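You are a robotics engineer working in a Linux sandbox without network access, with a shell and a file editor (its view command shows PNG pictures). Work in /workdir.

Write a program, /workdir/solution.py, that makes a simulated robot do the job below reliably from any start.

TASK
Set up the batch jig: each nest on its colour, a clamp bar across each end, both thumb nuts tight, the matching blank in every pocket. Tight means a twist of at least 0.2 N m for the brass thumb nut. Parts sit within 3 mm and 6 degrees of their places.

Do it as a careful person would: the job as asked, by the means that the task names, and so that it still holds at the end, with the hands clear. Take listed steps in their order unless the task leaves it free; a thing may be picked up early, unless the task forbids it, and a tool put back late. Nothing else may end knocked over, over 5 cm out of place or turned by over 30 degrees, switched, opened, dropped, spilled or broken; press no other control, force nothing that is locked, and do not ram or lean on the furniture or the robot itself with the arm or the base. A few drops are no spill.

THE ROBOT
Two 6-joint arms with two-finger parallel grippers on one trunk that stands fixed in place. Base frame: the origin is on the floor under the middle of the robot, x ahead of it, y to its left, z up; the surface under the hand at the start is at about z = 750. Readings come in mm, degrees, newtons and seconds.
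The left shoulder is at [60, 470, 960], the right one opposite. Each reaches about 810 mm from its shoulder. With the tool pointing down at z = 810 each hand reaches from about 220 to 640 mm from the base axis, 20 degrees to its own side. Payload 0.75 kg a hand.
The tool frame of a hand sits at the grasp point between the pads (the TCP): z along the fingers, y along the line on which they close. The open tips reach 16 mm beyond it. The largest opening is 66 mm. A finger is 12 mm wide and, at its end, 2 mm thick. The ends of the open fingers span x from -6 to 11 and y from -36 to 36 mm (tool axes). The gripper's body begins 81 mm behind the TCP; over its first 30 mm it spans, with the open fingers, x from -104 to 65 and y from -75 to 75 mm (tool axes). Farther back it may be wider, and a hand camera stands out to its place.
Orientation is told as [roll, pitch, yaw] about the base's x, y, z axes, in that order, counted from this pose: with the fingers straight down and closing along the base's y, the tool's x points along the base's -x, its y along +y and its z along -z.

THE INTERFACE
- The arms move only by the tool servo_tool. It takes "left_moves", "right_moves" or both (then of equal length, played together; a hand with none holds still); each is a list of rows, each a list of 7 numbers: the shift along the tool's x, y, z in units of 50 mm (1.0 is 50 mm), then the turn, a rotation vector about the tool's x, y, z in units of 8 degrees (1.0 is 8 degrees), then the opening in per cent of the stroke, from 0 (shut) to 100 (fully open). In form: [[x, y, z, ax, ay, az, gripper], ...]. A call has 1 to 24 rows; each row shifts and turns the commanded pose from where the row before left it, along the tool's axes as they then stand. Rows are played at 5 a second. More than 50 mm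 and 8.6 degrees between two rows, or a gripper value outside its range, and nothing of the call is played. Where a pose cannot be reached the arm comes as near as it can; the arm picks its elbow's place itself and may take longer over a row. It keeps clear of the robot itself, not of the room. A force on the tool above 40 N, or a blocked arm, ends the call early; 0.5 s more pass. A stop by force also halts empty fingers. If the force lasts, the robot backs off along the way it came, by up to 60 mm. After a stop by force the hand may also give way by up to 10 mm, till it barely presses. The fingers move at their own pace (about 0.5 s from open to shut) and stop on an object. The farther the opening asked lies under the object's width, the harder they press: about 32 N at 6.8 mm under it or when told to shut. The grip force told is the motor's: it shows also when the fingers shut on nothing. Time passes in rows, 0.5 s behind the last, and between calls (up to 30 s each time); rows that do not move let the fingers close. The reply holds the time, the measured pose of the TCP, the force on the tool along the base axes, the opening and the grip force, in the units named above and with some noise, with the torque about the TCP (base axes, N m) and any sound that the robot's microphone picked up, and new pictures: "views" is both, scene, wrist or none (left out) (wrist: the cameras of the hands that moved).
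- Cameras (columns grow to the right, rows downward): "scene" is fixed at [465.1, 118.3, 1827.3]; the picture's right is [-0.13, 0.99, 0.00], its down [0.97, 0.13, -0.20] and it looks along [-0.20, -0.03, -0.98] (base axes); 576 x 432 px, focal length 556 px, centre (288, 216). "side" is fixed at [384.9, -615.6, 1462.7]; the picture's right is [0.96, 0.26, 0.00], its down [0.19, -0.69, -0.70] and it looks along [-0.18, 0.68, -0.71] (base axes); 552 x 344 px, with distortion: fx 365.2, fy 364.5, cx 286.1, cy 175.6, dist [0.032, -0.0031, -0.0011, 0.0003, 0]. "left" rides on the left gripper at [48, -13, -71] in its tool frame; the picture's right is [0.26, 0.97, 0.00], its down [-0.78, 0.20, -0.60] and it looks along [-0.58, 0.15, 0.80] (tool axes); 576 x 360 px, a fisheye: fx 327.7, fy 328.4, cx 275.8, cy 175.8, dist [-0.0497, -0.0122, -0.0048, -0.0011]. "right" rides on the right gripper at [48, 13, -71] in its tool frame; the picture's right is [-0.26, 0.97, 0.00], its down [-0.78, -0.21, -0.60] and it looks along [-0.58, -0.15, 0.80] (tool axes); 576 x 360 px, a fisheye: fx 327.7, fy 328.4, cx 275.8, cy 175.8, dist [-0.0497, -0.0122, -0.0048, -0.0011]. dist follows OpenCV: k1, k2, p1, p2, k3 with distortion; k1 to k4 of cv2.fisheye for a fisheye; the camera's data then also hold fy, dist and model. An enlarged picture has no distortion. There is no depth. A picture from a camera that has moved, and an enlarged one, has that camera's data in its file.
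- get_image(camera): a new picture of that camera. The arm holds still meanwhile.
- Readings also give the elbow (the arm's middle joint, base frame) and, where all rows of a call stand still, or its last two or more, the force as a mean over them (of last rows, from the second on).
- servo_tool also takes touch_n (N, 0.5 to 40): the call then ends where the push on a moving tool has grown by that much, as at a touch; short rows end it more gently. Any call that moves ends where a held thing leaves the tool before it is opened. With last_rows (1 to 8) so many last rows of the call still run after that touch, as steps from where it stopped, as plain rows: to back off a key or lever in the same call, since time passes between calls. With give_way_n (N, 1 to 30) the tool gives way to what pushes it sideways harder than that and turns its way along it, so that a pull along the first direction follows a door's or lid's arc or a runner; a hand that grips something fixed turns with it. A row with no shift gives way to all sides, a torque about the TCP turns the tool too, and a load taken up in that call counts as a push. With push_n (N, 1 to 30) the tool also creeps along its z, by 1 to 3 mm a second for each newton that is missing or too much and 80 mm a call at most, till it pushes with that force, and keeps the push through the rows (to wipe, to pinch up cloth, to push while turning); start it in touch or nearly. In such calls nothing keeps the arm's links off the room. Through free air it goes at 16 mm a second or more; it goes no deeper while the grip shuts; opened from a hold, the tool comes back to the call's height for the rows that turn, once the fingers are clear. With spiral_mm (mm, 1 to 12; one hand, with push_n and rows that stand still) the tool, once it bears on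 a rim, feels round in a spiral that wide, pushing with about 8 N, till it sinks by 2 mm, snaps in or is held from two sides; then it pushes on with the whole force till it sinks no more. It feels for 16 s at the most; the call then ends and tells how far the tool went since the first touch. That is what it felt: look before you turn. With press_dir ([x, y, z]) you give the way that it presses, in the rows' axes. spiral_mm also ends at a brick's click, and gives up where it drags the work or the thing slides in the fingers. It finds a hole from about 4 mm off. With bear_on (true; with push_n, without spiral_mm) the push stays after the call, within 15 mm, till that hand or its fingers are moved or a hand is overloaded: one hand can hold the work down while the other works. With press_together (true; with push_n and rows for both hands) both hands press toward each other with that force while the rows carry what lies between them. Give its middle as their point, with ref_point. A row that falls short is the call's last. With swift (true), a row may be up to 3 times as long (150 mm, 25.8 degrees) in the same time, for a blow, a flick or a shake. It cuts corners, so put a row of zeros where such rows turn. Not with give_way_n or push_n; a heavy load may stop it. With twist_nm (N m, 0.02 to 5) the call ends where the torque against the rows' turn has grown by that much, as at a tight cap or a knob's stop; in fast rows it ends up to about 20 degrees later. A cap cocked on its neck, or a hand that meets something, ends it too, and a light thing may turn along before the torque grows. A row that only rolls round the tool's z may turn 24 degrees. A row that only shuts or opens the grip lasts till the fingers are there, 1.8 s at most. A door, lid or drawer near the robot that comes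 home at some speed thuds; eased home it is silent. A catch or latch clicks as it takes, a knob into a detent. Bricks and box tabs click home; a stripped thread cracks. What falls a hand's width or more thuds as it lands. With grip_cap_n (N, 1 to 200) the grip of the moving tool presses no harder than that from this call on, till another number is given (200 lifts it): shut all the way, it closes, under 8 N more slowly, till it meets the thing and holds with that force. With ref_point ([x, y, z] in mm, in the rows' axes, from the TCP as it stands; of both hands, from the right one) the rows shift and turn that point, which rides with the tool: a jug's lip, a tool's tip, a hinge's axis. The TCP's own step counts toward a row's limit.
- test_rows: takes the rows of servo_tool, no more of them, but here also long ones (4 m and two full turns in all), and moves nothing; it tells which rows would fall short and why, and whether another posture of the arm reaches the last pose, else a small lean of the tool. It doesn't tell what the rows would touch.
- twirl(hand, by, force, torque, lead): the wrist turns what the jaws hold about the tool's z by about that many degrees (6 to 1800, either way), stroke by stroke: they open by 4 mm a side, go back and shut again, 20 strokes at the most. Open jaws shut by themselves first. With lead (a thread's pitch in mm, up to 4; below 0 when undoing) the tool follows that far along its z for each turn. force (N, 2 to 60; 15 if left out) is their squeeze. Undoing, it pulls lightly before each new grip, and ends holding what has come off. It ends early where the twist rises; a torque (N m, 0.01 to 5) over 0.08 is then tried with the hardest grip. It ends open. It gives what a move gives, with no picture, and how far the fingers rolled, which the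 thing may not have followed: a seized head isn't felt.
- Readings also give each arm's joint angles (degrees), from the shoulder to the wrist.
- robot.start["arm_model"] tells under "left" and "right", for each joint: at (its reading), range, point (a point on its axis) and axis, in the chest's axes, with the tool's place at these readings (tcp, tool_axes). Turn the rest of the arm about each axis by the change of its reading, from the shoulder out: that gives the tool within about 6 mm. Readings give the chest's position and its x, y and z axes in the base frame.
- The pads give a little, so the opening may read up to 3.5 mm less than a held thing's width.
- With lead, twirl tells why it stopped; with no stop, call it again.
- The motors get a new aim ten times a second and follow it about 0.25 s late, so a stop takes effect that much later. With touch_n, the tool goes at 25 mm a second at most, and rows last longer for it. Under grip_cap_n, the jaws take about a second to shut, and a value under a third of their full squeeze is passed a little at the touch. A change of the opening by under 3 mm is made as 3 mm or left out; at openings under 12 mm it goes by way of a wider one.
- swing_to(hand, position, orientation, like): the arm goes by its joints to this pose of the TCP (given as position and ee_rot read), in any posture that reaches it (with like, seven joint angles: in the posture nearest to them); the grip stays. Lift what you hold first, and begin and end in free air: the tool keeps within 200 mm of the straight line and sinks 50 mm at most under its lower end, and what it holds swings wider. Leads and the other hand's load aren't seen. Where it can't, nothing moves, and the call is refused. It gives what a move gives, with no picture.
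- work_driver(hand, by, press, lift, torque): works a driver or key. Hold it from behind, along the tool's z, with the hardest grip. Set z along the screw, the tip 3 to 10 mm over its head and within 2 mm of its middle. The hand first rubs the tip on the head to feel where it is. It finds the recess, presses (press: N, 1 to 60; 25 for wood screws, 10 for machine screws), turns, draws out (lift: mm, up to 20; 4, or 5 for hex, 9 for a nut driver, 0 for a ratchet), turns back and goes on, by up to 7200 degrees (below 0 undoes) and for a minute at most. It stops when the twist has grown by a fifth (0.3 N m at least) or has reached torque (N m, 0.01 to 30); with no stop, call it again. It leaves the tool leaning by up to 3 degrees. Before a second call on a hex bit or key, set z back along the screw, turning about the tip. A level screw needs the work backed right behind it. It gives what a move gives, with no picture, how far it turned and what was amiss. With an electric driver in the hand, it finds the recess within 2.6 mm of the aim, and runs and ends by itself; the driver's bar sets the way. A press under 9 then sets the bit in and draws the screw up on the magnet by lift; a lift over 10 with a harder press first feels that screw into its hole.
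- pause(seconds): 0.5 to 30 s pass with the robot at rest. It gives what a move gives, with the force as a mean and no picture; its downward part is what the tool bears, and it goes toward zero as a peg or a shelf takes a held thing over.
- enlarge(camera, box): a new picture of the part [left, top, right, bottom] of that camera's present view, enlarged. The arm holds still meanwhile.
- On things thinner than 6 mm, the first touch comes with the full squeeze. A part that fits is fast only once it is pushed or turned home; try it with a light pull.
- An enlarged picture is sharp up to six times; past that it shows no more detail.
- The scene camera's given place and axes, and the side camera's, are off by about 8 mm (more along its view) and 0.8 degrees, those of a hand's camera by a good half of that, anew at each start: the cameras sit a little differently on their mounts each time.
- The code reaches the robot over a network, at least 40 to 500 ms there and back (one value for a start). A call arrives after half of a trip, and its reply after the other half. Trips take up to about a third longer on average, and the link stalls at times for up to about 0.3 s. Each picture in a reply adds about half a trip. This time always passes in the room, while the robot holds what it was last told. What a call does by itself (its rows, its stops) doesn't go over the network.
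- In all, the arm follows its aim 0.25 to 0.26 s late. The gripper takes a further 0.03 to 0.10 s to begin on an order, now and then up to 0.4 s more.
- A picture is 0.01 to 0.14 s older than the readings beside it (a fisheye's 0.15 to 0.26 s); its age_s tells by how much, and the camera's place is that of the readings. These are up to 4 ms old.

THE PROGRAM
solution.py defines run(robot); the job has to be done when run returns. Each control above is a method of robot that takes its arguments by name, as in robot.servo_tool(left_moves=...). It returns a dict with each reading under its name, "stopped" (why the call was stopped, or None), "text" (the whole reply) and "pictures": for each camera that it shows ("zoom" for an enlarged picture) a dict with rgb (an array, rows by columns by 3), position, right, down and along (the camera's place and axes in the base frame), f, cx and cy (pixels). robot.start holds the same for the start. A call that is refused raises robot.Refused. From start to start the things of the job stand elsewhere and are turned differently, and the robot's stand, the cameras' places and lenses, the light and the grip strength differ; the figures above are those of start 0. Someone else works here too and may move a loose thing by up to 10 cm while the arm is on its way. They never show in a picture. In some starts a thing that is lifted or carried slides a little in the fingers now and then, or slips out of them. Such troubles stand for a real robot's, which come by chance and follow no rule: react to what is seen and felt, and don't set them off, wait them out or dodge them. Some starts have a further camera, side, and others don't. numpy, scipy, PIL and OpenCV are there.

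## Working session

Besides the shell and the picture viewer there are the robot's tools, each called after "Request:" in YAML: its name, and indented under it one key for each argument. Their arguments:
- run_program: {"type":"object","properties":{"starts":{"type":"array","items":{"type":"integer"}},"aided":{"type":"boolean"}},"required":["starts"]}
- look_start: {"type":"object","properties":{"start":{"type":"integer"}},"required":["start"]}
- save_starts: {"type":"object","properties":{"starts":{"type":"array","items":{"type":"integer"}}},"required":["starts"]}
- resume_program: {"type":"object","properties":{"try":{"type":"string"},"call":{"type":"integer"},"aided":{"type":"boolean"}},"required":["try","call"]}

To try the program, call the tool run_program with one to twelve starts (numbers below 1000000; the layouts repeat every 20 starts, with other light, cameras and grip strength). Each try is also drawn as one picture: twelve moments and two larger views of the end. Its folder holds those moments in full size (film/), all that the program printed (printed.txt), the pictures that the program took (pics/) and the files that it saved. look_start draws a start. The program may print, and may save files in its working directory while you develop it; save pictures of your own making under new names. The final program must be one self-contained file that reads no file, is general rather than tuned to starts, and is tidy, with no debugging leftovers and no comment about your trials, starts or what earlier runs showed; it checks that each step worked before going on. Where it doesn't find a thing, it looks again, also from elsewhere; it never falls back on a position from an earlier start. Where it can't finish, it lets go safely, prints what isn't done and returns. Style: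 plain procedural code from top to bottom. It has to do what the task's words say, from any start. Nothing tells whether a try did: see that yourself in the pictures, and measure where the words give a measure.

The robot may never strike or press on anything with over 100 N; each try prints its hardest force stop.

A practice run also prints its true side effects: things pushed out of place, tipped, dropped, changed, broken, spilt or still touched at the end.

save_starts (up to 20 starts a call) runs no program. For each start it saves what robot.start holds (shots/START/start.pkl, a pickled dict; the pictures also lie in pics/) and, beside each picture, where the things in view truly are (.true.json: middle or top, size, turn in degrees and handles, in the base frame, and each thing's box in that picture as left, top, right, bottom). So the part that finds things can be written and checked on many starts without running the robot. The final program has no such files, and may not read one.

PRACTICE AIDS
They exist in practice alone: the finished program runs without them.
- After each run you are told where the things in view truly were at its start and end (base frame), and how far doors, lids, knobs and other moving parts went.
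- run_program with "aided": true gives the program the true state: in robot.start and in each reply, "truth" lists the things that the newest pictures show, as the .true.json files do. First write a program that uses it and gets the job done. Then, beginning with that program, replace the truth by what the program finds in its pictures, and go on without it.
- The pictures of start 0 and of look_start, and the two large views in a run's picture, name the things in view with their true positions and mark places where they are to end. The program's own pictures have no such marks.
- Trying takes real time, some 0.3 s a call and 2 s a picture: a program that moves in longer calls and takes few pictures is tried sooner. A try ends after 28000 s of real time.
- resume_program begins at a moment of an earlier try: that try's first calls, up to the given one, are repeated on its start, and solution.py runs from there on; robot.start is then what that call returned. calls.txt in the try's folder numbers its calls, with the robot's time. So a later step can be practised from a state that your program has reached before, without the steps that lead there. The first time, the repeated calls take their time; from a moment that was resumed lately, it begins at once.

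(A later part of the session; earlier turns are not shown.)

Request:
run_program:
  starts: [504,507,508,510,513,515,516,518,519,501,502,503]
  aided: false

```text
start 504: the program ran to its end; ended at 1159 s after 885 calls; force stops 0; side effects: none; picture: runs/041_start504/film.png
truly, at the start (base frame, mm): jig plate middle [390.0, 90.0, 771.0], turned -90.0 degrees; red nest middle [345.0, 332.0, 755.0], turned 1.0 degrees; brass seal middle [266.0, 188.0, 762.0], turned -175.0 degrees; brass seal middle [436.0, -61.0, 762.0], turned -156.0 degrees; brass seal middle [395.0, -283.0, 762.0], turned 0.0 degrees; blue nest middle [362.0, 415.0, 755.0], turned 9.0 degrees; aluminium cube middle [267.0, -157.0, 762.0], turned 114.0 degrees; aluminium cube middle [260.0, -359.0, 762.0], turned -161.0 degrees; aluminium cube middle [269.0, -82.0, 762.0], turned 37.0 degrees; green nest middle [367.0, 243.0, 755.0], turned 1.0 degrees; copper hexagon middle [317.0, -163.0, 762.0], turned -21.0 degrees; copper hexagon middle [274.0, 48.0, 762.0], turned -92.0 degrees; copper hexagon middle [452.0, -211.0, 762.0], turned 100.0 degrees; clamp bar middle [386.0, -174.0, 755.0], turned -103.0 degrees; clamp bar middle [346.0, -417.0, 755.0], turned -177.0 degrees; brass thumb nut middle [321.0, -262.0, 760.0], turned -126.0 degrees
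truly, at the end (base frame, mm): jig plate middle [390.0, 90.0, 771.0], turned -90.0 degrees; red nest middle [345.0, 90.0, 769.0], turned -90.0 degrees; brass seal middle [345.0, 137.0, 776.0], turned -157.0 degrees; brass seal middle [345.0, 91.0, 776.0], turned -157.0 degrees; brass seal middle [345.0, 44.0, 776.0], turned -44.0 degrees; blue nest middle [389.0, 90.0, 769.0], turned -90.0 degrees; aluminium cube middle [389.0, 43.0, 776.0], turned 0.0 degrees; aluminium cube middle [390.0, 90.0, 776.0], turned 90.0 degrees; aluminium cube middle [389.0, 137.0, 776.0], turned 0.0 degrees; green nest middle [434.0, 90.0, 769.0], turned -90.0 degrees; copper hexagon middle [434.0, 91.0, 776.0], turned 149.0 degrees; copper hexagon middle [435.0, 137.0, 776.0], turned -150.0 degrees; copper hexagon middle [435.0, 43.0, 776.0], turned -150.0 degrees; clamp bar middle [390.0, 6.0, 779.0], turned 180.0 degrees; clamp bar middle [389.0, 174.0, 779.0], turned 180.0 degrees; brass thumb nut middle [390.0, 174.0, 794.0], turned -96.0 degrees
Looking again: the hexagon is not where it was
The jig is set up.

start 507: the program ran to its end; ended at 1082 s after 867 calls; force stops 0; side effects: none; picture: runs/041_start507/film.png
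truly, at the start (base frame, mm): jig plate middle [440.0, 40.0, 771.0], turned -90.0 degrees; red nest middle [419.0, 315.0, 755.0], turned 4.0 degrees; brass seal middle [391.0, -125.0, 762.0], turned 21.0 degrees; brass seal middle [513.0, -435.0, 762.0], turned -25.0 degrees; brass seal middle [452.0, -219.0, 762.0], turned -88.0 degrees; blue nest middle [387.0, 390.0, 755.0], turned 5.0 degrees; aluminium cube middle [421.0, -405.0, 762.0], turned -172.0 degrees; aluminium cube middle [309.0, -355.0, 762.0], turned 6.0 degrees; aluminium cube middle [377.0, -213.0, 762.0], turned 43.0 degrees; green nest middle [423.0, 217.0, 755.0], turned 1.0 degrees; copper hexagon middle [314.0, -164.0, 762.0], turned -22.0 degrees; copper hexagon middle [327.0, -63.0, 762.0], turned -151.0 degrees; copper hexagon middle [367.0, -408.0, 762.0], turned 76.0 degrees; clamp bar middle [461.0, -286.0, 755.0], turned -9.0 degrees; clamp bar middle [460.0, -349.0, 755.0], turned 18.0 degrees; brass thumb nut middle [314.0, -258.0, 760.0], turned -172.0 degrees
truly, at the end (base frame, mm): jig plate middle [440.0, 40.0, 771.0], turned -90.0 degrees; red nest middle [395.0, 40.0, 769.0], turned -90.0 degrees; brass seal middle [395.0, -7.0, 776.0], turned 22.0 degrees; brass seal middle [395.0, 87.0, 776.0], turned 59.0 degrees; brass seal middle [395.0, 40.0, 776.0], turned -30.0 degrees; blue nest middle [440.0, 40.0, 769.0], turned -90.0 degrees; aluminium cube middle [440.0, 40.0, 776.0], turned 89.0 degrees; aluminium cube middle [440.0, 88.0, 776.0], turned -90.0 degrees; aluminium cube middle [439.0, -7.0, 776.0], turned 179.0 degrees; green nest middle [485.0, 40.0, 769.0], turned 90.0 degrees; copper hexagon middle [485.0, 40.0, 776.0], turned 90.0 degrees; copper hexagon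 middle [485.0, -7.0, 776.0], turned -30.0 degrees; copper hexagon middle [486.0, 87.0, 776.0], turned 90.0 degrees; clamp bar middle [440.0, 124.0, 779.0], turned 180.0 degrees; clamp bar middle [440.0, -44.0, 779.0], turned 180.0 degrees; brass thumb nut middle [440.0, -44.0, 794.0], turned -128.0 degrees
The jig is set up.

start 508: the program ran to its end; ended at 1508 s after 1056 calls; force stops 0; side effects: none; picture: runs/041_start508/film.png
truly, at the start (base frame, mm): jig plate middle [490.0, 190.0, 771.0], turned -90.0 degrees; red nest middle [445.0, 436.0, 755.0], turned 5.0 degrees; brass seal middle [521.0, 36.0, 762.0], turned 147.0 degrees; brass seal middle [412.0, -6.0, 762.0], turned -131.0 degrees; brass seal middle [541.0, -68.0, 762.0], turned 159.0 degrees; blue nest middle [463.0, 516.0, 755.0], turned 5.0 degrees; aluminium cube middle [485.0, -252.0, 762.0], turned 113.0 degrees; aluminium cube middle [369.0, 70.0, 762.0], turned 1.0 degrees; aluminium cube middle [552.0, -281.0, 762.0], turned 164.0 degrees; green nest middle [470.0, 362.0, 755.0], turned 0.0 degrees; copper hexagon middle [460.0, -83.0, 762.0], turned -6.0 degrees; copper hexagon middle [376.0, 152.0, 762.0], turned 47.0 degrees; copper hexagon middle [413.0, -321.0, 762.0], turned -143.0 degrees; clamp bar middle [515.0, -158.0, 755.0], turned 1.0 degrees; clamp bar middle [498.0, -199.0, 755.0], turned 5.0 degrees; brass thumb nut middle [394.0, -70.0, 760.0], turned -2.0 degrees
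truly, at the end (base frame, mm): jig plate middle [490.0, 190.0, 771.0], turned -90.0 degrees; red nest middle [445.0, 190.0, 769.0], turned -90.0 degrees; brass seal middle [445.0, 143.0, 776.0], turned -158.0 degrees; brass seal middle [445.0, 237.0, 776.0], turned -75.0 degrees; brass seal middle [445.0, 190.0, 776.0], turned -168.0 degrees; blue nest middle [490.0, 190.0, 769.0], turned -90.0 degrees; aluminium cube middle [490.0, 190.0, 776.0], turned 180.0 degrees; aluminium cube middle [490.0, 237.0, 776.0], turned 142.0 degrees; aluminium cube middle [490.0, 142.0, 776.0], turned -1.0 degrees; green nest middle [535.0, 190.0, 769.0], turned -90.0 degrees; copper hexagon middle [535.0, 190.0, 776.0], turned 90.0 degrees; copper hexagon middle [535.0, 237.0, 776.0], turned -29.0 degrees; copper hexagon middle [535.0, 143.0, 776.0], turned -149.0 degrees; clamp bar middle [490.0, 274.0, 779.0], turned 180.0 degrees; clamp bar middle [490.0, 106.0, 779.0], turned -180.0 degrees; brass thumb nut middle [490.0, 274.0, 794.0], turned 57.0 degrees
Looking again: the nut is not where it was
Looking again: the left arm was stopped in row 6 (left hand): the held thing left the tool; the commanded pose is now the measured one
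Looking again: the left arm was stopped (left hand): the held thing left the tool; the commanded pose is now the measured one
Looking again: the right arm was stopped (right hand): the held thing left the tool; the commanded pose is now the measured one
The jig is set up.

start 510: the program ran to its end; ended at 1563 s after 1028 calls; force stops 0; side effects: none; picture: runs/041_start510/film.png
truly, at the start (base frame, mm): jig plate middle [390.0, 90.0, 771.0], turned -90.0 degrees; red nest middle [370.0, 333.0, 755.0], turned 0.0 degrees; brass seal middle [258.0, 137.0, 762.0], turned -145.0 degrees; brass seal middle [418.0, -67.0, 762.0], turned 53.0 degrees; brass seal middle [439.0, -179.0, 762.0], turned -86.0 degrees; blue nest middle [362.0, 393.0, 755.0], turned 1.0 degrees; aluminium cube middle [354.0, -91.0, 762.0], turned -163.0 degrees; aluminium cube middle [407.0, -126.0, 762.0], turned -118.0 degrees; aluminium cube middle [321.0, -166.0, 762.0], turned -111.0 degrees; green nest middle [362.0, 266.0, 755.0], turned 6.0 degrees; copper hexagon middle [308.0, -269.0, 762.0], turned -85.0 degrees; copper hexagon middle [264.0, 78.0, 762.0], turned 90.0 degrees; copper hexagon middle [261.0, 6.0, 762.0], turned -139.0 degrees; clamp bar middle [416.0, -239.0, 755.0], turned -3.0 degrees; clamp bar middle [325.0, -412.0, 755.0], turned -73.0 degrees; brass thumb nut middle [309.0, -88.0, 760.0], turned -85.0 degrees
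truly, at the end (base frame, mm): jig plate middle [390.0, 90.0, 771.0], turned -90.0 degrees; red nest middle [345.0, 90.0, 769.0], turned -90.0 degrees; brass seal middle [345.0, 137.0, 776.0], turned -134.0 degrees; brass seal middle [345.0, 90.0, 776.0], turned 41.0 degrees; brass seal middle [345.0, 44.0, 776.0], turned -55.0 degrees; blue nest middle [390.0, 90.0, 769.0], turned -90.0 degrees; aluminium cube middle [390.0, 137.0, 776.0], turned -1.0 degrees; aluminium cube middle [390.0, 43.0, 776.0], turned 90.0 degrees; aluminium cube middle [390.0, 91.0, 776.0], turned 90.0 degrees; green nest middle [435.0, 90.0, 769.0], turned -90.0 degrees; copper hexagon middle [434.0, 43.0, 776.0], turned 150.0 degrees; copper hexagon middle [435.0, 90.0, 776.0], turned 30.0 degrees; copper hexagon middle [434.0, 137.0, 776.0], turned -150.0 degrees; clamp bar middle [390.0, 174.0, 779.0], turned -180.0 degrees; clamp bar middle [389.0, 6.0, 779.0], turned 180.0 degrees; brass thumb nut middle [390.0, 174.0, 794.0], turned -58.0 degrees
Looking again: the right arm was stopped in row 6 (right hand): the held thing left the tool; the commanded pose is now the measured one
Looking again: the right arm was stopped (right hand): the held thing left the tool; the commanded pose is now the measured one
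Looking again: the bar is not where it was
The jig is set up.

start 513: the program ran to its end; ended at 1150 s after 948 calls; force stops 0; side effects: none; picture: runs/041_start513/film.png
truly, at the start (base frame, mm): jig plate middle [440.0, 90.0, 771.0], turned -90.0 degrees; red nest middle [405.0, 322.0, 755.0], turned 0.0 degrees; brass seal middle [318.0, 192.0, 762.0], turned 24.0 degrees; brass seal middle [329.0, -121.0, 762.0], turned 106.0 degrees; brass seal middle [310.0, 19.0, 762.0], turned 130.0 degrees; blue nest middle [426.0, 408.0, 755.0], turned -8.0 degrees; aluminium cube middle [324.0, -223.0, 762.0], turned 94.0 degrees; aluminium cube middle [495.0, -112.0, 762.0], turned -103.0 degrees; aluminium cube middle [507.0, -352.0, 762.0], turned 45.0 degrees; green nest middle [442.0, 251.0, 755.0], turned 2.0 degrees; copper hexagon middle [389.0, -104.0, 762.0], turned -128.0 degrees; copper hexagon middle [321.0, -35.0, 762.0], turned -159.0 degrees; copper hexagon middle [388.0, -165.0, 762.0], turned 125.0 degrees; clamp bar middle [457.0, -242.0, 755.0], turned 3.0 degrees; clamp bar middle [378.0, -387.0, 755.0], turned -82.0 degrees; brass thumb nut middle [482.0, -189.0, 760.0], turned 84.0 degrees
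truly, at the end (base frame, mm): jig plate middle [440.0, 90.0, 771.0], turned -90.0 degrees; red nest middle [394.0, 90.0, 769.0], turned -90.0 degrees; brass seal middle [394.0, 43.0, 776.0], turned 23.0 degrees; brass seal middle [395.0, 91.0, 776.0], turned -137.0 degrees; brass seal middle [395.0, 137.0, 776.0], turned 155.0 degrees; blue nest middle [440.0, 90.0, 769.0], turned -90.0 degrees; aluminium cube middle [439.0, 43.0, 776.0], turned -91.0 degrees; aluminium cube middle [440.0, 91.0, 776.0], turned -90.0 degrees; aluminium cube middle [440.0, 138.0, 776.0], turned -1.0 degrees; green nest middle [485.0, 90.0, 769.0], turned -90.0 degrees; copper hexagon middle [485.0, 137.0, 776.0], turned -30.0 degrees; copper hexagon middle [485.0, 43.0, 776.0], turned 150.0 degrees; copper hexagon middle [485.0, 90.0, 776.0], turned 90.0 degrees; clamp bar middle [440.0, 6.0, 779.0], turned 0.0 degrees; clamp bar middle [440.0, 173.0, 779.0], turned 180.0 degrees; brass thumb nut middle [440.0, 6.0, 794.0], turned 87.0 degrees
The jig is set up.

start 515: the program ran to its end; ended at 1391 s after 965 calls; force stops 0; side effects: none; picture: runs/041_start515/film.png
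truly, at the start (base frame, mm): jig plate middle [490.0, 190.0, 771.0], turned -90.0 degrees; red nest middle [469.0, 444.0, 755.0], turned 2.0 degrees; brass seal middle [436.0, -51.0, 762.0], turned -84.0 degrees; brass seal middle [485.0, -26.0, 762.0], turned 119.0 degrees; brass seal middle [542.0, -19.0, 762.0], turned 47.0 degrees; blue nest middle [460.0, 510.0, 755.0], turned -2.0 degrees; aluminium cube middle [365.0, 106.0, 762.0], turned 31.0 degrees; aluminium cube middle [371.0, -53.0, 762.0], turned 62.0 degrees; aluminium cube middle [399.0, -170.0, 762.0], turned 74.0 degrees; green nest middle [499.0, 342.0, 755.0], turned 1.0 degrees; copper hexagon middle [430.0, -235.0, 762.0], turned 25.0 degrees; copper hexagon middle [381.0, 16.0, 762.0], turned 18.0 degrees; copper hexagon middle [513.0, -293.0, 762.0], turned -69.0 degrees; clamp bar middle [509.0, -119.0, 755.0], turned 1.0 degrees; clamp bar middle [513.0, -176.0, 755.0], turned 0.0 degrees; brass thumb nut middle [373.0, 184.0, 760.0], turned 112.0 degrees
truly, at the end (base frame, mm): jig plate middle [490.0, 190.0, 771.0], turned -90.0 degrees; red nest middle [445.0, 189.0, 769.0], turned -90.0 degrees; brass seal middle [445.0, 142.0, 777.0], turned -113.0 degrees; brass seal middle [445.0, 236.0, 776.0], turned -120.0 degrees; brass seal middle [445.0, 189.0, 776.0], turned 170.0 degrees; blue nest middle [490.0, 190.0, 769.0], turned -90.0 degrees; aluminium cube middle [490.0, 143.0, 776.0], turned 180.0 degrees; aluminium cube middle [490.0, 237.0, 776.0], turned -179.0 degrees; aluminium cube middle [490.0, 190.0, 776.0], turned 90.0 degrees; green nest middle [535.0, 190.0, 769.0], turned -90.0 degrees; copper hexagon middle [536.0, 189.0, 776.0], turned 30.0 degrees; copper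 hexagon middle [535.0, 143.0, 776.0], turned 30.0 degrees; copper hexagon middle [536.0, 237.0, 776.0], turned -90.0 degrees; clamp bar middle [490.0, 274.0, 779.0], turned 0.0 degrees; clamp bar middle [490.0, 106.0, 779.0], turned 0.0 degrees; brass thumb nut middle [490.0, 274.0, 794.0], turned 113.0 degrees
Looking again: the hexagon is not where it was
The jig is set up.

start 516: the program ran to its end; ended at 970 s after 841 calls; force stops 0; side effects: none; picture: runs/041_start516/film.png
truly, at the start (base frame, mm): jig plate middle [440.0, 190.0, 771.0], turned -90.0 degrees; red nest middle [414.0, 429.0, 755.0], turned 7.0 degrees; brass seal middle [389.0, -10.0, 762.0], turned -2.0 degrees; brass seal middle [372.0, -75.0, 762.0], turned -53.0 degrees; brass seal middle [323.0, 139.0, 762.0], turned 24.0 degrees; blue nest middle [427.0, 513.0, 755.0], turned -3.0 degrees; aluminium cube middle [312.0, -54.0, 762.0], turned 134.0 degrees; aluminium cube middle [309.0, 206.0, 762.0], turned -32.0 degrees; aluminium cube middle [369.0, -213.0, 762.0], turned 135.0 degrees; green nest middle [438.0, 343.0, 755.0], turned 2.0 degrees; copper hexagon middle [508.0, 1.0, 762.0], turned -165.0 degrees; copper hexagon middle [294.0, -1.0, 762.0], turned 136.0 degrees; copper hexagon middle [444.0, 27.0, 762.0], turned 110.0 degrees; clamp bar middle [473.0, -97.0, 755.0], turned -110.0 degrees; clamp bar middle [510.0, -288.0, 755.0], turned -102.0 degrees; brass thumb nut middle [294.0, -143.0, 760.0], turned 178.0 degrees
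truly, at the end (base frame, mm): jig plate middle [440.0, 190.0, 771.0], turned -90.0 degrees; red nest middle [395.0, 189.0, 769.0], turned -90.0 degrees; brass seal middle [395.0, 142.0, 776.0], turned -2.0 degrees; brass seal middle [395.0, 189.0, 776.0], turned -92.0 degrees; brass seal middle [394.0, 236.0, 776.0], turned 58.0 degrees; blue nest middle [440.0, 190.0, 769.0], turned -90.0 degrees; aluminium cube middle [440.0, 143.0, 776.0], turned 90.0 degrees; aluminium cube middle [440.0, 237.0, 776.0], turned -90.0 degrees; aluminium cube middle [440.0, 190.0, 776.0], turned -180.0 degrees; green nest middle [485.0, 189.0, 769.0], turned -90.0 degrees; copper hexagon middle [485.0, 143.0, 776.0], turned 150.0 degrees; copper hexagon middle [485.0, 236.0, 776.0], turned 90.0 degrees; copper hexagon middle [484.0, 189.0, 776.0], turned 90.0 degrees; clamp bar middle [440.0, 274.0, 779.0], turned 0.0 degrees; clamp bar middle [439.0, 106.0, 779.0], turned 0.0 degrees; brass thumb nut middle [440.0, 106.0, 794.0], turned 151.0 degrees
The jig is set up.

start 518: the program ran to its end; ended at 1098 s after 950 calls; force stops 0; side effects: none; picture: runs/041_start518/film.png
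truly, at the start (base frame, mm): jig plate middle [440.0, 140.0, 771.0], turned -90.0 degrees; red nest middle [421.0, 378.0, 755.0], turned -6.0 degrees; brass seal middle [373.0, -25.0, 762.0], turned 96.0 degrees; brass seal middle [300.0, -207.0, 762.0], turned -108.0 degrees; brass seal middle [504.0, -54.0, 762.0], turned 169.0 degrees; blue nest middle [428.0, 451.0, 755.0], turned 2.0 degrees; aluminium cube middle [358.0, -347.0, 762.0], turned 104.0 degrees; aluminium cube middle [313.0, 3.0, 762.0], turned -139.0 degrees; aluminium cube middle [311.0, 217.0, 762.0], turned 56.0 degrees; green nest middle [390.0, 308.0, 755.0], turned -1.0 degrees; copper hexagon middle [356.0, -83.0, 762.0], turned -172.0 degrees; copper hexagon middle [334.0, -295.0, 762.0], turned -167.0 degrees; copper hexagon middle [482.0, -127.0, 762.0], turned -100.0 degrees; clamp bar middle [466.0, -199.0, 755.0], turned 0.0 degrees; clamp bar middle [361.0, -145.0, 755.0], turned -10.0 degrees; brass thumb nut middle [315.0, 65.0, 760.0], turned 82.0 degrees
truly, at the end (base frame, mm): jig plate middle [440.0, 140.0, 771.0], turned -90.0 degrees; red nest middle [395.0, 140.0, 769.0], turned -90.0 degrees; brass seal middle [395.0, 187.0, 776.0], turned 127.0 degrees; brass seal middle [395.0, 139.0, 776.0], turned -69.0 degrees; brass seal middle [395.0, 93.0, 776.0], turned 170.0 degrees; blue nest middle [440.0, 139.0, 769.0], turned -90.0 degrees; aluminium cube middle [439.0, 140.0, 776.0], turned 180.0 degrees; aluminium cube middle [440.0, 186.0, 776.0], turned 180.0 degrees; aluminium cube middle [439.0, 93.0, 776.0], turned 89.0 degrees; green nest middle [485.0, 139.0, 769.0], turned -90.0 degrees; copper hexagon middle [485.0, 187.0, 776.0], turned -31.0 degrees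; copper hexagon middle [485.0, 92.0, 776.0], turned -150.0 degrees; copper hexagon middle [486.0, 140.0, 776.0], turned -90.0 degrees; clamp bar middle [440.0, 223.0, 779.0], turned 180.0 degrees; clamp bar middle [440.0, 56.0, 779.0], turned -180.0 degrees; brass thumb nut middle [440.0, 224.0, 794.0], turned 96.0 degrees
Looking again: the left arm was stopped (left hand): the held thing left the tool; the commanded pose is now the measured one
Looking again: the left arm was stopped (left hand): the held thing left the tool; the commanded pose is now the measured one
The jig is set up.

start 519: the program ran to its end; ended at 1080 s after 866 calls; force stops 0; side effects: none; picture: runs/041_start519/film.png
truly, at the start (base frame, mm): jig plate middle [490.0, -10.0, 771.0], turned -90.0 degrees; red nest middle [442.0, 235.0, 755.0], turned 4.0 degrees; brass seal middle [362.0, -44.0, 762.0], turned -93.0 degrees; brass seal middle [403.0, -365.0, 762.0], turned -108.0 degrees; brass seal middle [499.0, -528.0, 762.0], turned 42.0 degrees; blue nest middle [458.0, 321.0, 755.0], turned 6.0 degrees; aluminium cube middle [347.0, 72.0, 762.0], turned 130.0 degrees; aluminium cube middle [427.0, -199.0, 762.0], turned -32.0 degrees; aluminium cube middle [364.0, -218.0, 762.0], turned 3.0 degrees; green nest middle [462.0, 163.0, 755.0], turned -1.0 degrees; copper hexagon middle [367.0, -438.0, 762.0], turned 172.0 degrees; copper hexagon middle [449.0, -272.0, 762.0], turned -14.0 degrees; copper hexagon middle [541.0, -196.0, 762.0], turned 100.0 degrees; clamp bar middle [510.0, -347.0, 755.0], turned -5.0 degrees; clamp bar middle [512.0, -390.0, 755.0], turned -4.0 degrees; brass thumb nut middle [375.0, -148.0, 760.0], turned -62.0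 degrees
truly, at the end (base frame, mm): jig plate middle [490.0, -10.0, 771.0], turned -90.0 degrees; red nest middle [445.0, -10.0, 769.0], turned 90.0 degrees; brass seal middle [445.0, 37.0, 777.0], turned -94.0 degrees; brass seal middle [445.0, -57.0, 776.0], turned -82.0 degrees; brass seal middle [445.0, -10.0, 776.0], turned 155.0 degrees; blue nest middle [489.0, -10.0, 769.0], turned 90.0 degrees; aluminium cube middle [489.0, -10.0, 776.0], turned 90.0 degrees; aluminium cube middle [489.0, -57.0, 776.0], turned -180.0 degrees; aluminium cube middle [489.0, 36.0, 776.0], turned 180.0 degrees; green nest middle [535.0, -10.0, 769.0], turned -90.0 degrees; copper hexagon middle [534.0, -10.0, 776.0], turned 90.0 degrees; copper hexagon middle [534.0, 38.0, 776.0], turned -150.0 degrees; copper hexagon middle [535.0, -57.0, 776.0], turned -150.0 degrees; clamp bar middle [490.0, 74.0, 779.0], turned 180.0 degrees; clamp bar middle [490.0, -94.0, 779.0], turned 0.0 degrees; brass thumb nut middle [490.0, 74.0, 794.0], turned 58.0 degrees
The jig is set up.

start 501: the program ran to its end; ended at 1302 s after 926 calls; force stops 0; side effects: none; picture: runs/041_start501/film.png
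truly, at the start (base frame, mm): jig plate middle [440.0, 140.0, 771.0], turned -90.0 degrees; red nest middle [409.0, 384.0, 755.0], turned 8.0 degrees; brass seal middle [327.0, -40.0, 762.0], turned 34.0 degrees; brass seal middle [499.0, -139.0, 762.0], turned 53.0 degrees; brass seal middle [345.0, -177.0, 762.0], turned 103.0 degrees; blue nest middle [388.0, 463.0, 755.0], turned -1.0 degrees; aluminium cube middle [325.0, 119.0, 762.0], turned 9.0 degrees; aluminium cube middle [315.0, -95.0, 762.0], turned 129.0 degrees; aluminium cube middle [411.0, -31.0, 762.0], turned 81.0 degrees; green nest middle [420.0, 312.0, 755.0], turned 0.0 degrees; copper hexagon middle [312.0, 254.0, 762.0], turned -27.0 degrees; copper hexagon middle [408.0, -111.0, 762.0], turned 160.0 degrees; copper hexagon middle [361.0, -264.0, 762.0], turned 65.0 degrees; clamp bar middle [466.0, -194.0, 755.0], turned 7.0 degrees; clamp bar middle [463.0, -295.0, 755.0], turned 44.0 degrees; brass thumb nut middle [289.0, -144.0, 760.0], turned -163.0 degrees
truly, at the end (base frame, mm): jig plate middle [440.0, 140.0, 771.0], turned -90.0 degrees; red nest middle [395.0, 140.0, 769.0], turned -90.0 degrees; brass seal middle [395.0, 187.0, 777.0], turned -42.0 degrees; brass seal middle [395.0, 93.0, 776.0], turned 107.0 degrees; brass seal middle [395.0, 139.0, 776.0], turned 135.0 degrees; blue nest middle [440.0, 140.0, 769.0], turned -90.0 degrees; aluminium cube middle [440.0, 187.0, 776.0], turned 0.0 degrees; aluminium cube middle [440.0, 92.0, 776.0], turned -90.0 degrees; aluminium cube middle [440.0, 140.0, 776.0], turned 90.0 degrees; green nest middle [485.0, 140.0, 769.0], turned -90.0 degrees; copper hexagon middle [486.0, 187.0, 776.0], turned -90.0 degrees; copper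 hexagon middle [485.0, 140.0, 776.0], turned -90.0 degrees; copper hexagon middle [485.0, 93.0, 776.0], turned 90.0 degrees; clamp bar middle [440.0, 223.0, 779.0], turned 180.0 degrees; clamp bar middle [439.0, 55.0, 779.0], turned 180.0 degrees; brass thumb nut middle [440.0, 224.0, 794.0], turned -102.0 degrees
The jig is set up.

start 502: the program ran to its end; ended at 1111 s after 947 calls; force stops 0; side effects: none; picture: runs/041_start502/film.png
truly, at the start (base frame, mm): jig plate middle [490.0, 190.0, 771.0], turned -90.0 degrees; red nest middle [472.0, 430.0, 755.0], turned 7.0 degrees; brass seal middle [356.0, 162.0, 762.0], turned -42.0 degrees; brass seal middle [415.0, -126.0, 762.0], turned -73.0 degrees; brass seal middle [485.0, -41.0, 762.0], turned 176.0 degrees; blue nest middle [468.0, 509.0, 755.0], turned -6.0 degrees; aluminium cube middle [429.0, -42.0, 762.0], turned 129.0 degrees; aluminium cube middle [480.0, -251.0, 762.0], turned 135.0 degrees; aluminium cube middle [363.0, 211.0, 762.0], turned -178.0 degrees; green nest middle [458.0, 349.0, 755.0], turned 3.0 degrees; copper hexagon middle [531.0, -42.0, 762.0], turned 94.0 degrees; copper hexagon middle [500.0, 14.0, 762.0], turned 37.0 degrees; copper hexagon middle [526.0, -277.0, 762.0], turned 96.0 degrees; clamp bar middle [519.0, -119.0, 755.0], turned -2.0 degrees; clamp bar middle [472.0, -182.0, 755.0], turned -8.0 degrees; brass thumb nut middle [380.0, 67.0, 760.0], turned -103.0 degrees
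truly, at the end (base frame, mm): jig plate middle [490.0, 190.0, 771.0], turned -90.0 degrees; red nest middle [445.0, 189.0, 769.0], turned -90.0 degrees; brass seal middle [445.0, 236.0, 776.0], turned -31.0 degrees; brass seal middle [445.0, 189.0, 776.0], turned -30.0 degrees; brass seal middle [445.0, 142.0, 776.0], turned -61.0 degrees; blue nest middle [490.0, 190.0, 769.0], turned -90.0 degrees; aluminium cube middle [490.0, 143.0, 776.0], turned 90.0 degrees; aluminium cube middle [490.0, 190.0, 776.0], turned -180.0 degrees; aluminium cube middle [490.0, 237.0, 776.0], turned 179.0 degrees; green nest middle [534.0, 190.0, 769.0], turned 90.0 degrees; copper hexagon middle [535.0, 190.0, 776.0], turned 89.0 degrees; copper hexagon middle [534.0, 237.0, 776.0], turned 149.0 degrees; copper hexagon middle [534.0, 143.0, 776.0], turned 90.0 degrees; clamp bar middle [490.0, 274.0, 779.0], turned 0.0 degrees; clamp bar middle [490.0, 106.0, 779.0], turned 0.0 degrees; brass thumb nut middle [490.0, 106.0, 794.0], turned -87.0 degrees
Looking again: the left arm was stopped in row 7 (left hand): the held thing left the tool; the commanded pose is now the measured one
The jig is set up.

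start 503: the program ran to its end; ended at 1092 s after 952 calls; force stops 0; side effects: none; picture: runs/041_start503/film.png
truly, at the start (base frame, mm): jig plate middle [390.0, 190.0, 771.0], turned -90.0 degrees; red nest middle [375.0, 406.0, 755.0], turned -7.0 degrees; brass seal middle [452.0, 48.0, 762.0], turned -84.0 degrees; brass seal middle [317.0, 39.0, 762.0], turned -61.0 degrees; brass seal middle [364.0, -21.0, 762.0], turned 85.0 degrees; blue nest middle [356.0, 519.0, 755.0], turned 1.0 degrees; aluminium cube middle [255.0, 25.0, 762.0], turned -152.0 degrees; aluminium cube middle [285.0, -30.0, 762.0], turned 8.0 degrees; aluminium cube middle [356.0, -148.0, 762.0], turned 127.0 degrees; green nest middle [266.0, 182.0, 755.0], turned -94.0 degrees; copper hexagon middle [289.0, -309.0, 762.0], turned 9.0 degrees; copper hexagon middle [285.0, -149.0, 762.0], turned -129.0 degrees; copper hexagon middle [416.0, -23.0, 762.0], turned -177.0 degrees; clamp bar middle [407.0, -95.0, 755.0], turned -9.0 degrees; clamp bar middle [350.0, -293.0, 755.0], turned -108.0 degrees; brass thumb nut middle [272.0, -74.0, 760.0], turned 172.0 degrees
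truly, at the end (base frame, mm): jig plate middle [390.0, 190.0, 771.0], turned -90.0 degrees; red nest middle [344.0, 190.0, 769.0], turned -90.0 degrees; brass seal middle [344.0, 190.0, 777.0], turned -21.0 degrees; brass seal middle [344.0, 237.0, 776.0], turned -45.0 degrees; brass seal middle [345.0, 144.0, 776.0], turned 46.0 degrees; blue nest middle [390.0, 190.0, 769.0], turned -90.0 degrees; aluminium cube middle [390.0, 237.0, 776.0], turned 180.0 degrees; aluminium cube middle [389.0, 142.0, 776.0], turned -1.0 degrees; aluminium cube middle [390.0, 190.0, 776.0], turned -90.0 degrees; green nest middle [435.0, 190.0, 769.0], turned -90.0 degrees; copper hexagon middle [434.0, 143.0, 776.0], turned 30.0 degrees; copper hexagon middle [435.0, 189.0, 776.0], turned 30.0 degrees; copper hexagon middle [435.0, 237.0, 776.0], turned 150.0 degrees; clamp bar middle [389.0, 106.0, 779.0], turned 0.0 degrees; clamp bar middle [390.0, 274.0, 779.0], turned -180.0 degrees; brass thumb nut middle [390.0, 106.0, 794.0], turned -158.0 degrees
Looking again: the left arm was stopped in row 8 (left hand): the held thing left the tool; the commanded pose is now the measured one
Looking again: the left arm was stopped in row 1 (left hand): the held thing left the tool; the commanded pose is now the measured one
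The jig is set up.
```

```bash
cd /workdir && ls runs/041_start508 runs/041_start508/film && cat runs/041_start508/printed.txt | tail -20; ls runs/041_start508/pics | tail -8
```

```text
runs/041_start508:
calls.txt
film
film.png
pics
printed.txt
solution.py

runs/041_start508/film:
00_0s.png
01_53s.png
02_113s.png
03_177s.png
04_269s.png
05_414s.png
06_579s.png
07_741s.png
08_874s.png
09_1070s.png
10_1318s.png
11_1508s.png
Looking again: the nut is not where it was
Looking again: the left arm was stopped in row 6 (left hand): the held thing left the tool; the commanded pose is now the measured one
Looking again: the left arm was stopped (left hand): the held thing left the tool; the commanded pose is now the measured one
Looking again: the right arm was stopped (right hand): the held thing left the tool; the commanded pose is now the measured one
The jig is set up.
954_left.json
954_left.png
960_left.json
960_left.png
970_left.json
970_left.png
977_right.json
977_right.png
```

View /workdir/runs/041_start508/film.png

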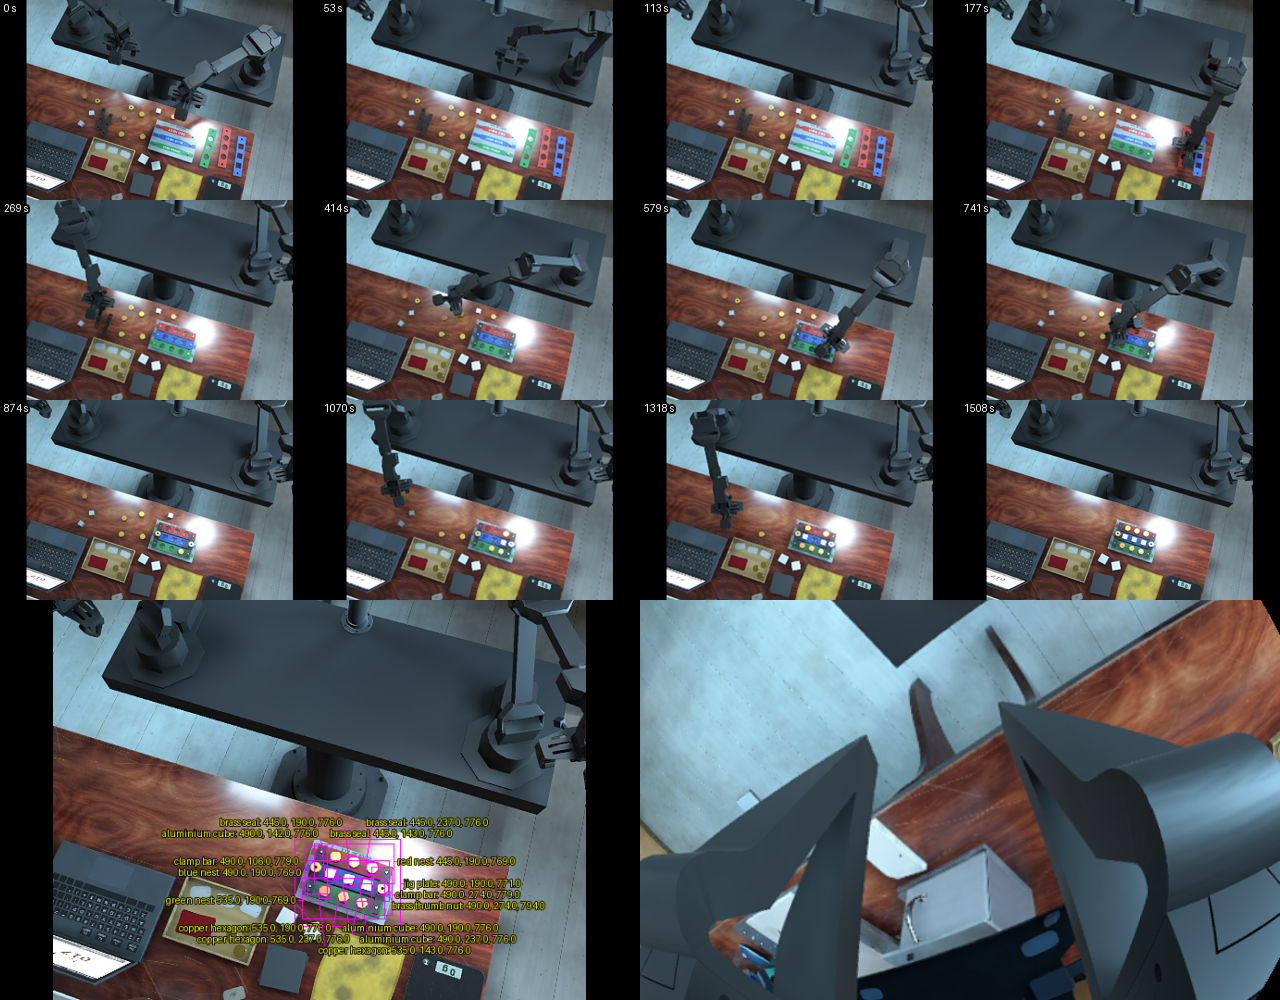

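```bash
cd /workdir && python - <<'E'
import glob,os,re,cv2,numpy as np
tiles=[]
for d in sorted(glob.glob('runs/041_start*')):
    ps=sorted(glob.glob(d+'/pics/*.png'),key=lambda p:int(os.path.basename(p).split('_')[0]))
    im=cv2.imread(ps[-1]); 
    im=cv2.resize(im[0:260,100:476],None,fx=1.7,fy=1.7,interpolation=cv2.INTER_CUBIC)
    cv2.putText(im,d[-3:]+' '+os.path.basename(ps[-1]),(5,20),0,0.6,(0,255,255),2)
    tiles.append(im); print(d,len(ps),ps[-1], open(d+'/calls.txt').read().strip().split('\n')[-1][:100])
for k in range(2):
    t=tiles[6*k:6*k+6]
    cv2.imwrite('view/end041_%d.png'%k,np.vstack([np.hstack(t[:3]),np.hstack(t[3:])]))
E
cmp runs/041_start508/solution.py solution.py && echo same
```

```text
runs/041_start501 129 runs/041_start501/pics/983_left.png 926 1302.3 s swing_to
runs/041_start502 129 runs/041_start502/pics/1000_left.png 947 1110.9 s swing_to
runs/041_start503 141 runs/041_start503/pics/1004_left.png 952 1091.9 s swing_to
runs/041_start504 128 runs/041_start504/pics/939_left.png 885 1158.8 s swing_to
runs/041_start507 117 runs/041_start507/pics/920_left.png 867 1082.0 s swing_to
runs/041_start508 168 runs/041_start508/pics/1114_left.png 1055 1507.3 s swing_to
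runs/041_start510 162 runs/041_start510/pics/1087_left.png 1028 1563.2 s swing_to
runs/041_start513 122 runs/041_start513/pics/1003_left.png 948 1149.8 s swing_to
runs/041_start515 129 runs/041_start515/pics/1022_left.png 963 1390.4 s swing_to
runs/041_start516 116 runs/041_start516/pics/893_left.png 841 969.7 s swing_to
runs/041_start518 128 runs/041_start518/pics/1003_left.png 950 1098.5 s swing_to
runs/041_start519 120 runs/041_start519/pics/918_right.png 866 1079.8 s swing_to
same
```

View /workdir/view/end041_0.png

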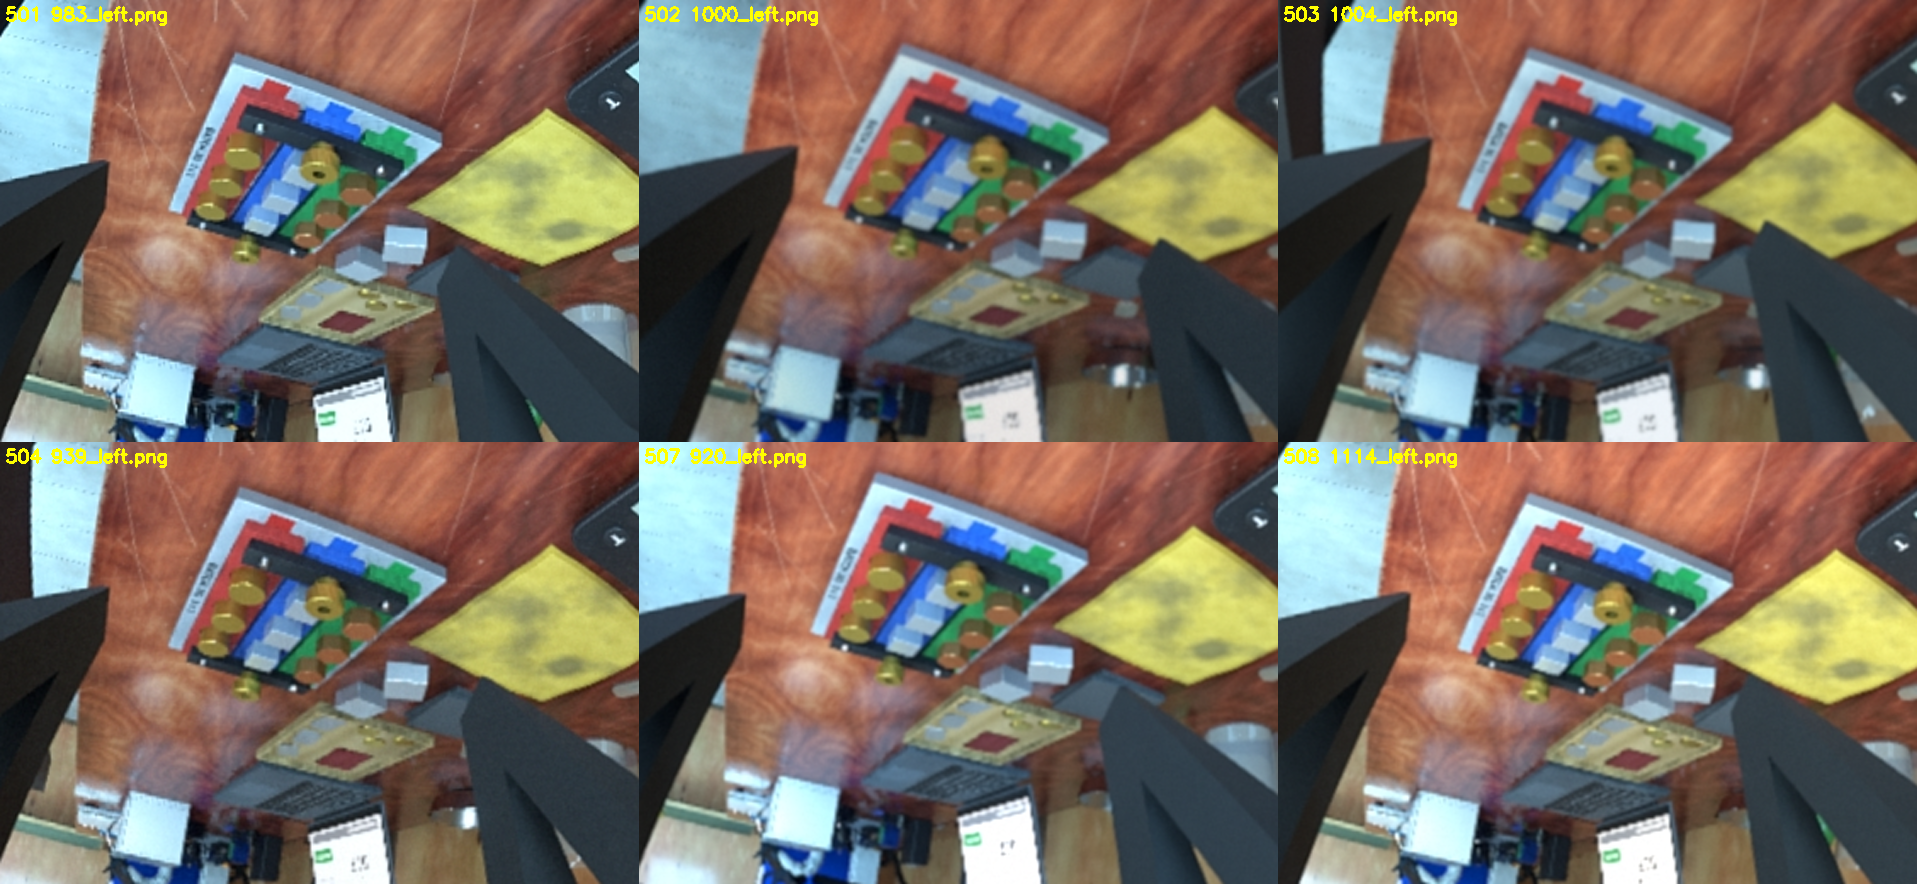

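View /workdir/view/end041_1.png

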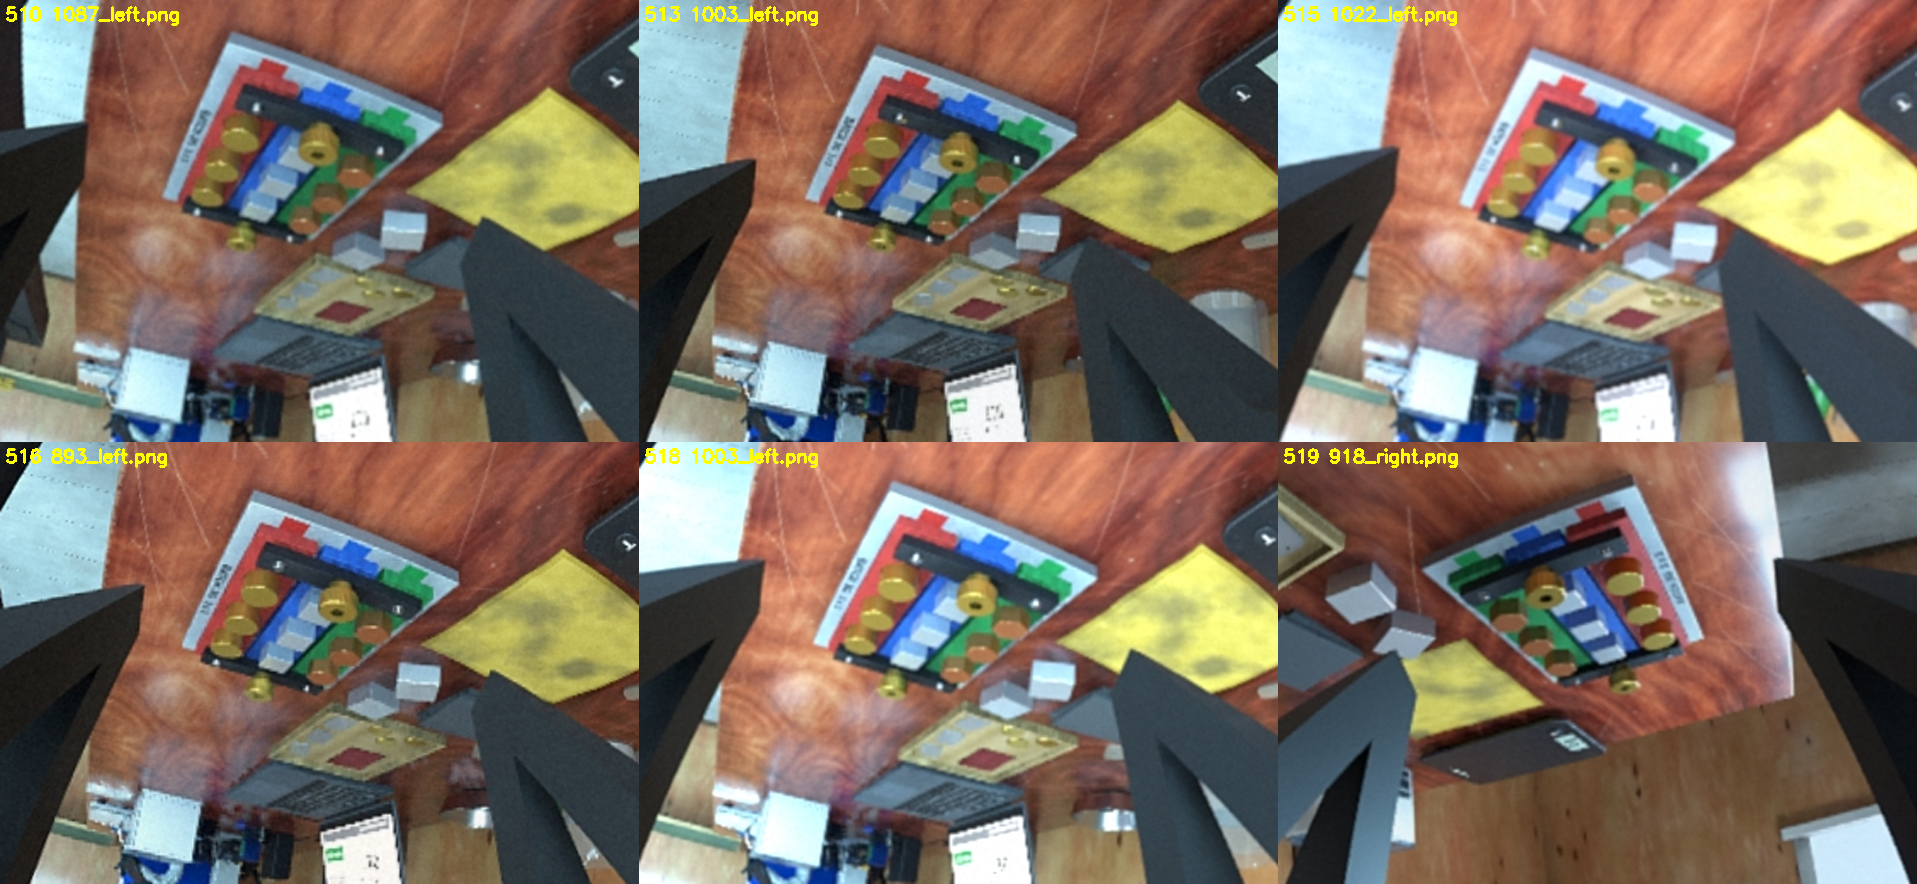

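```bash
cd /workdir && python - <<'E'
import glob,os,re,cv2,numpy as np
d='runs/041_start508'
ps=sorted(glob.glob(d+'/pics/*.png'),key=lambda p:int(os.path.basename(p).split('_')[0]))
ps=[p for p in ps if 'left' in p or 'right' in p][-24:]
tiles=[]
for p in ps:
    im=cv2.imread(p); im=cv2.resize(im[40:300,120:440],None,fx=1.0,fy=1.0)
    cv2.putText(im,os.path.basename(p),(5,20),0,0.6,(0,255,255),2); tiles.append(im)
cv2.imwrite('view/c508.png',np.vstack([np.hstack(tiles[i:i+6]) for i in range(0,24,6)]))
E
python - <<'E'
import json,glob
f=sorted(glob.glob('/workdir/shots/*/pics/*scene.true.json'))[0]
t=json.load(open(f)); t=t if isinstance(t,list) else t.get('things',t)
for x in t:
    if 'cube' in x['name'] or 'nut' in x['name']: print(x)
E
```

```text
{'name': 'aluminium cube', 'centre': [340.0, -122.0, 762.0], 'size': [24.0, 24.0, 24.0], 'yaw': -159.0, 'tilt': 0, 'foot_top_z': [750.0, 774.0], 'box': [159, 239, 176, 255]}
{'name': 'aluminium cube', 'centre': [355.0, -295.0, 762.0], 'size': [24.0, 24.0, 24.0], 'yaw': -92.0, 'tilt': 0, 'foot_top_z': [750.0, 774.0], 'box': [69, 236, 88, 251]}
{'name': 'aluminium cube', 'centre': [315.0, -173.0, 762.0], 'size': [24.0, 24.0, 24.0], 'yaw': 86.0, 'tilt': 0, 'foot_top_z': [750.0, 774.0], 'box': [135, 224, 152, 240]}
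{'name': 'brass thumb nut', 'centre': [325.0, 114.0, 760.0], 'size': [26.0, 26.0, 21.0], 'yaw': -112.0, 'tilt': 0, 'foot_top_z': [750.0, 771.0], 'box': [281, 248, 294, 262]}
```

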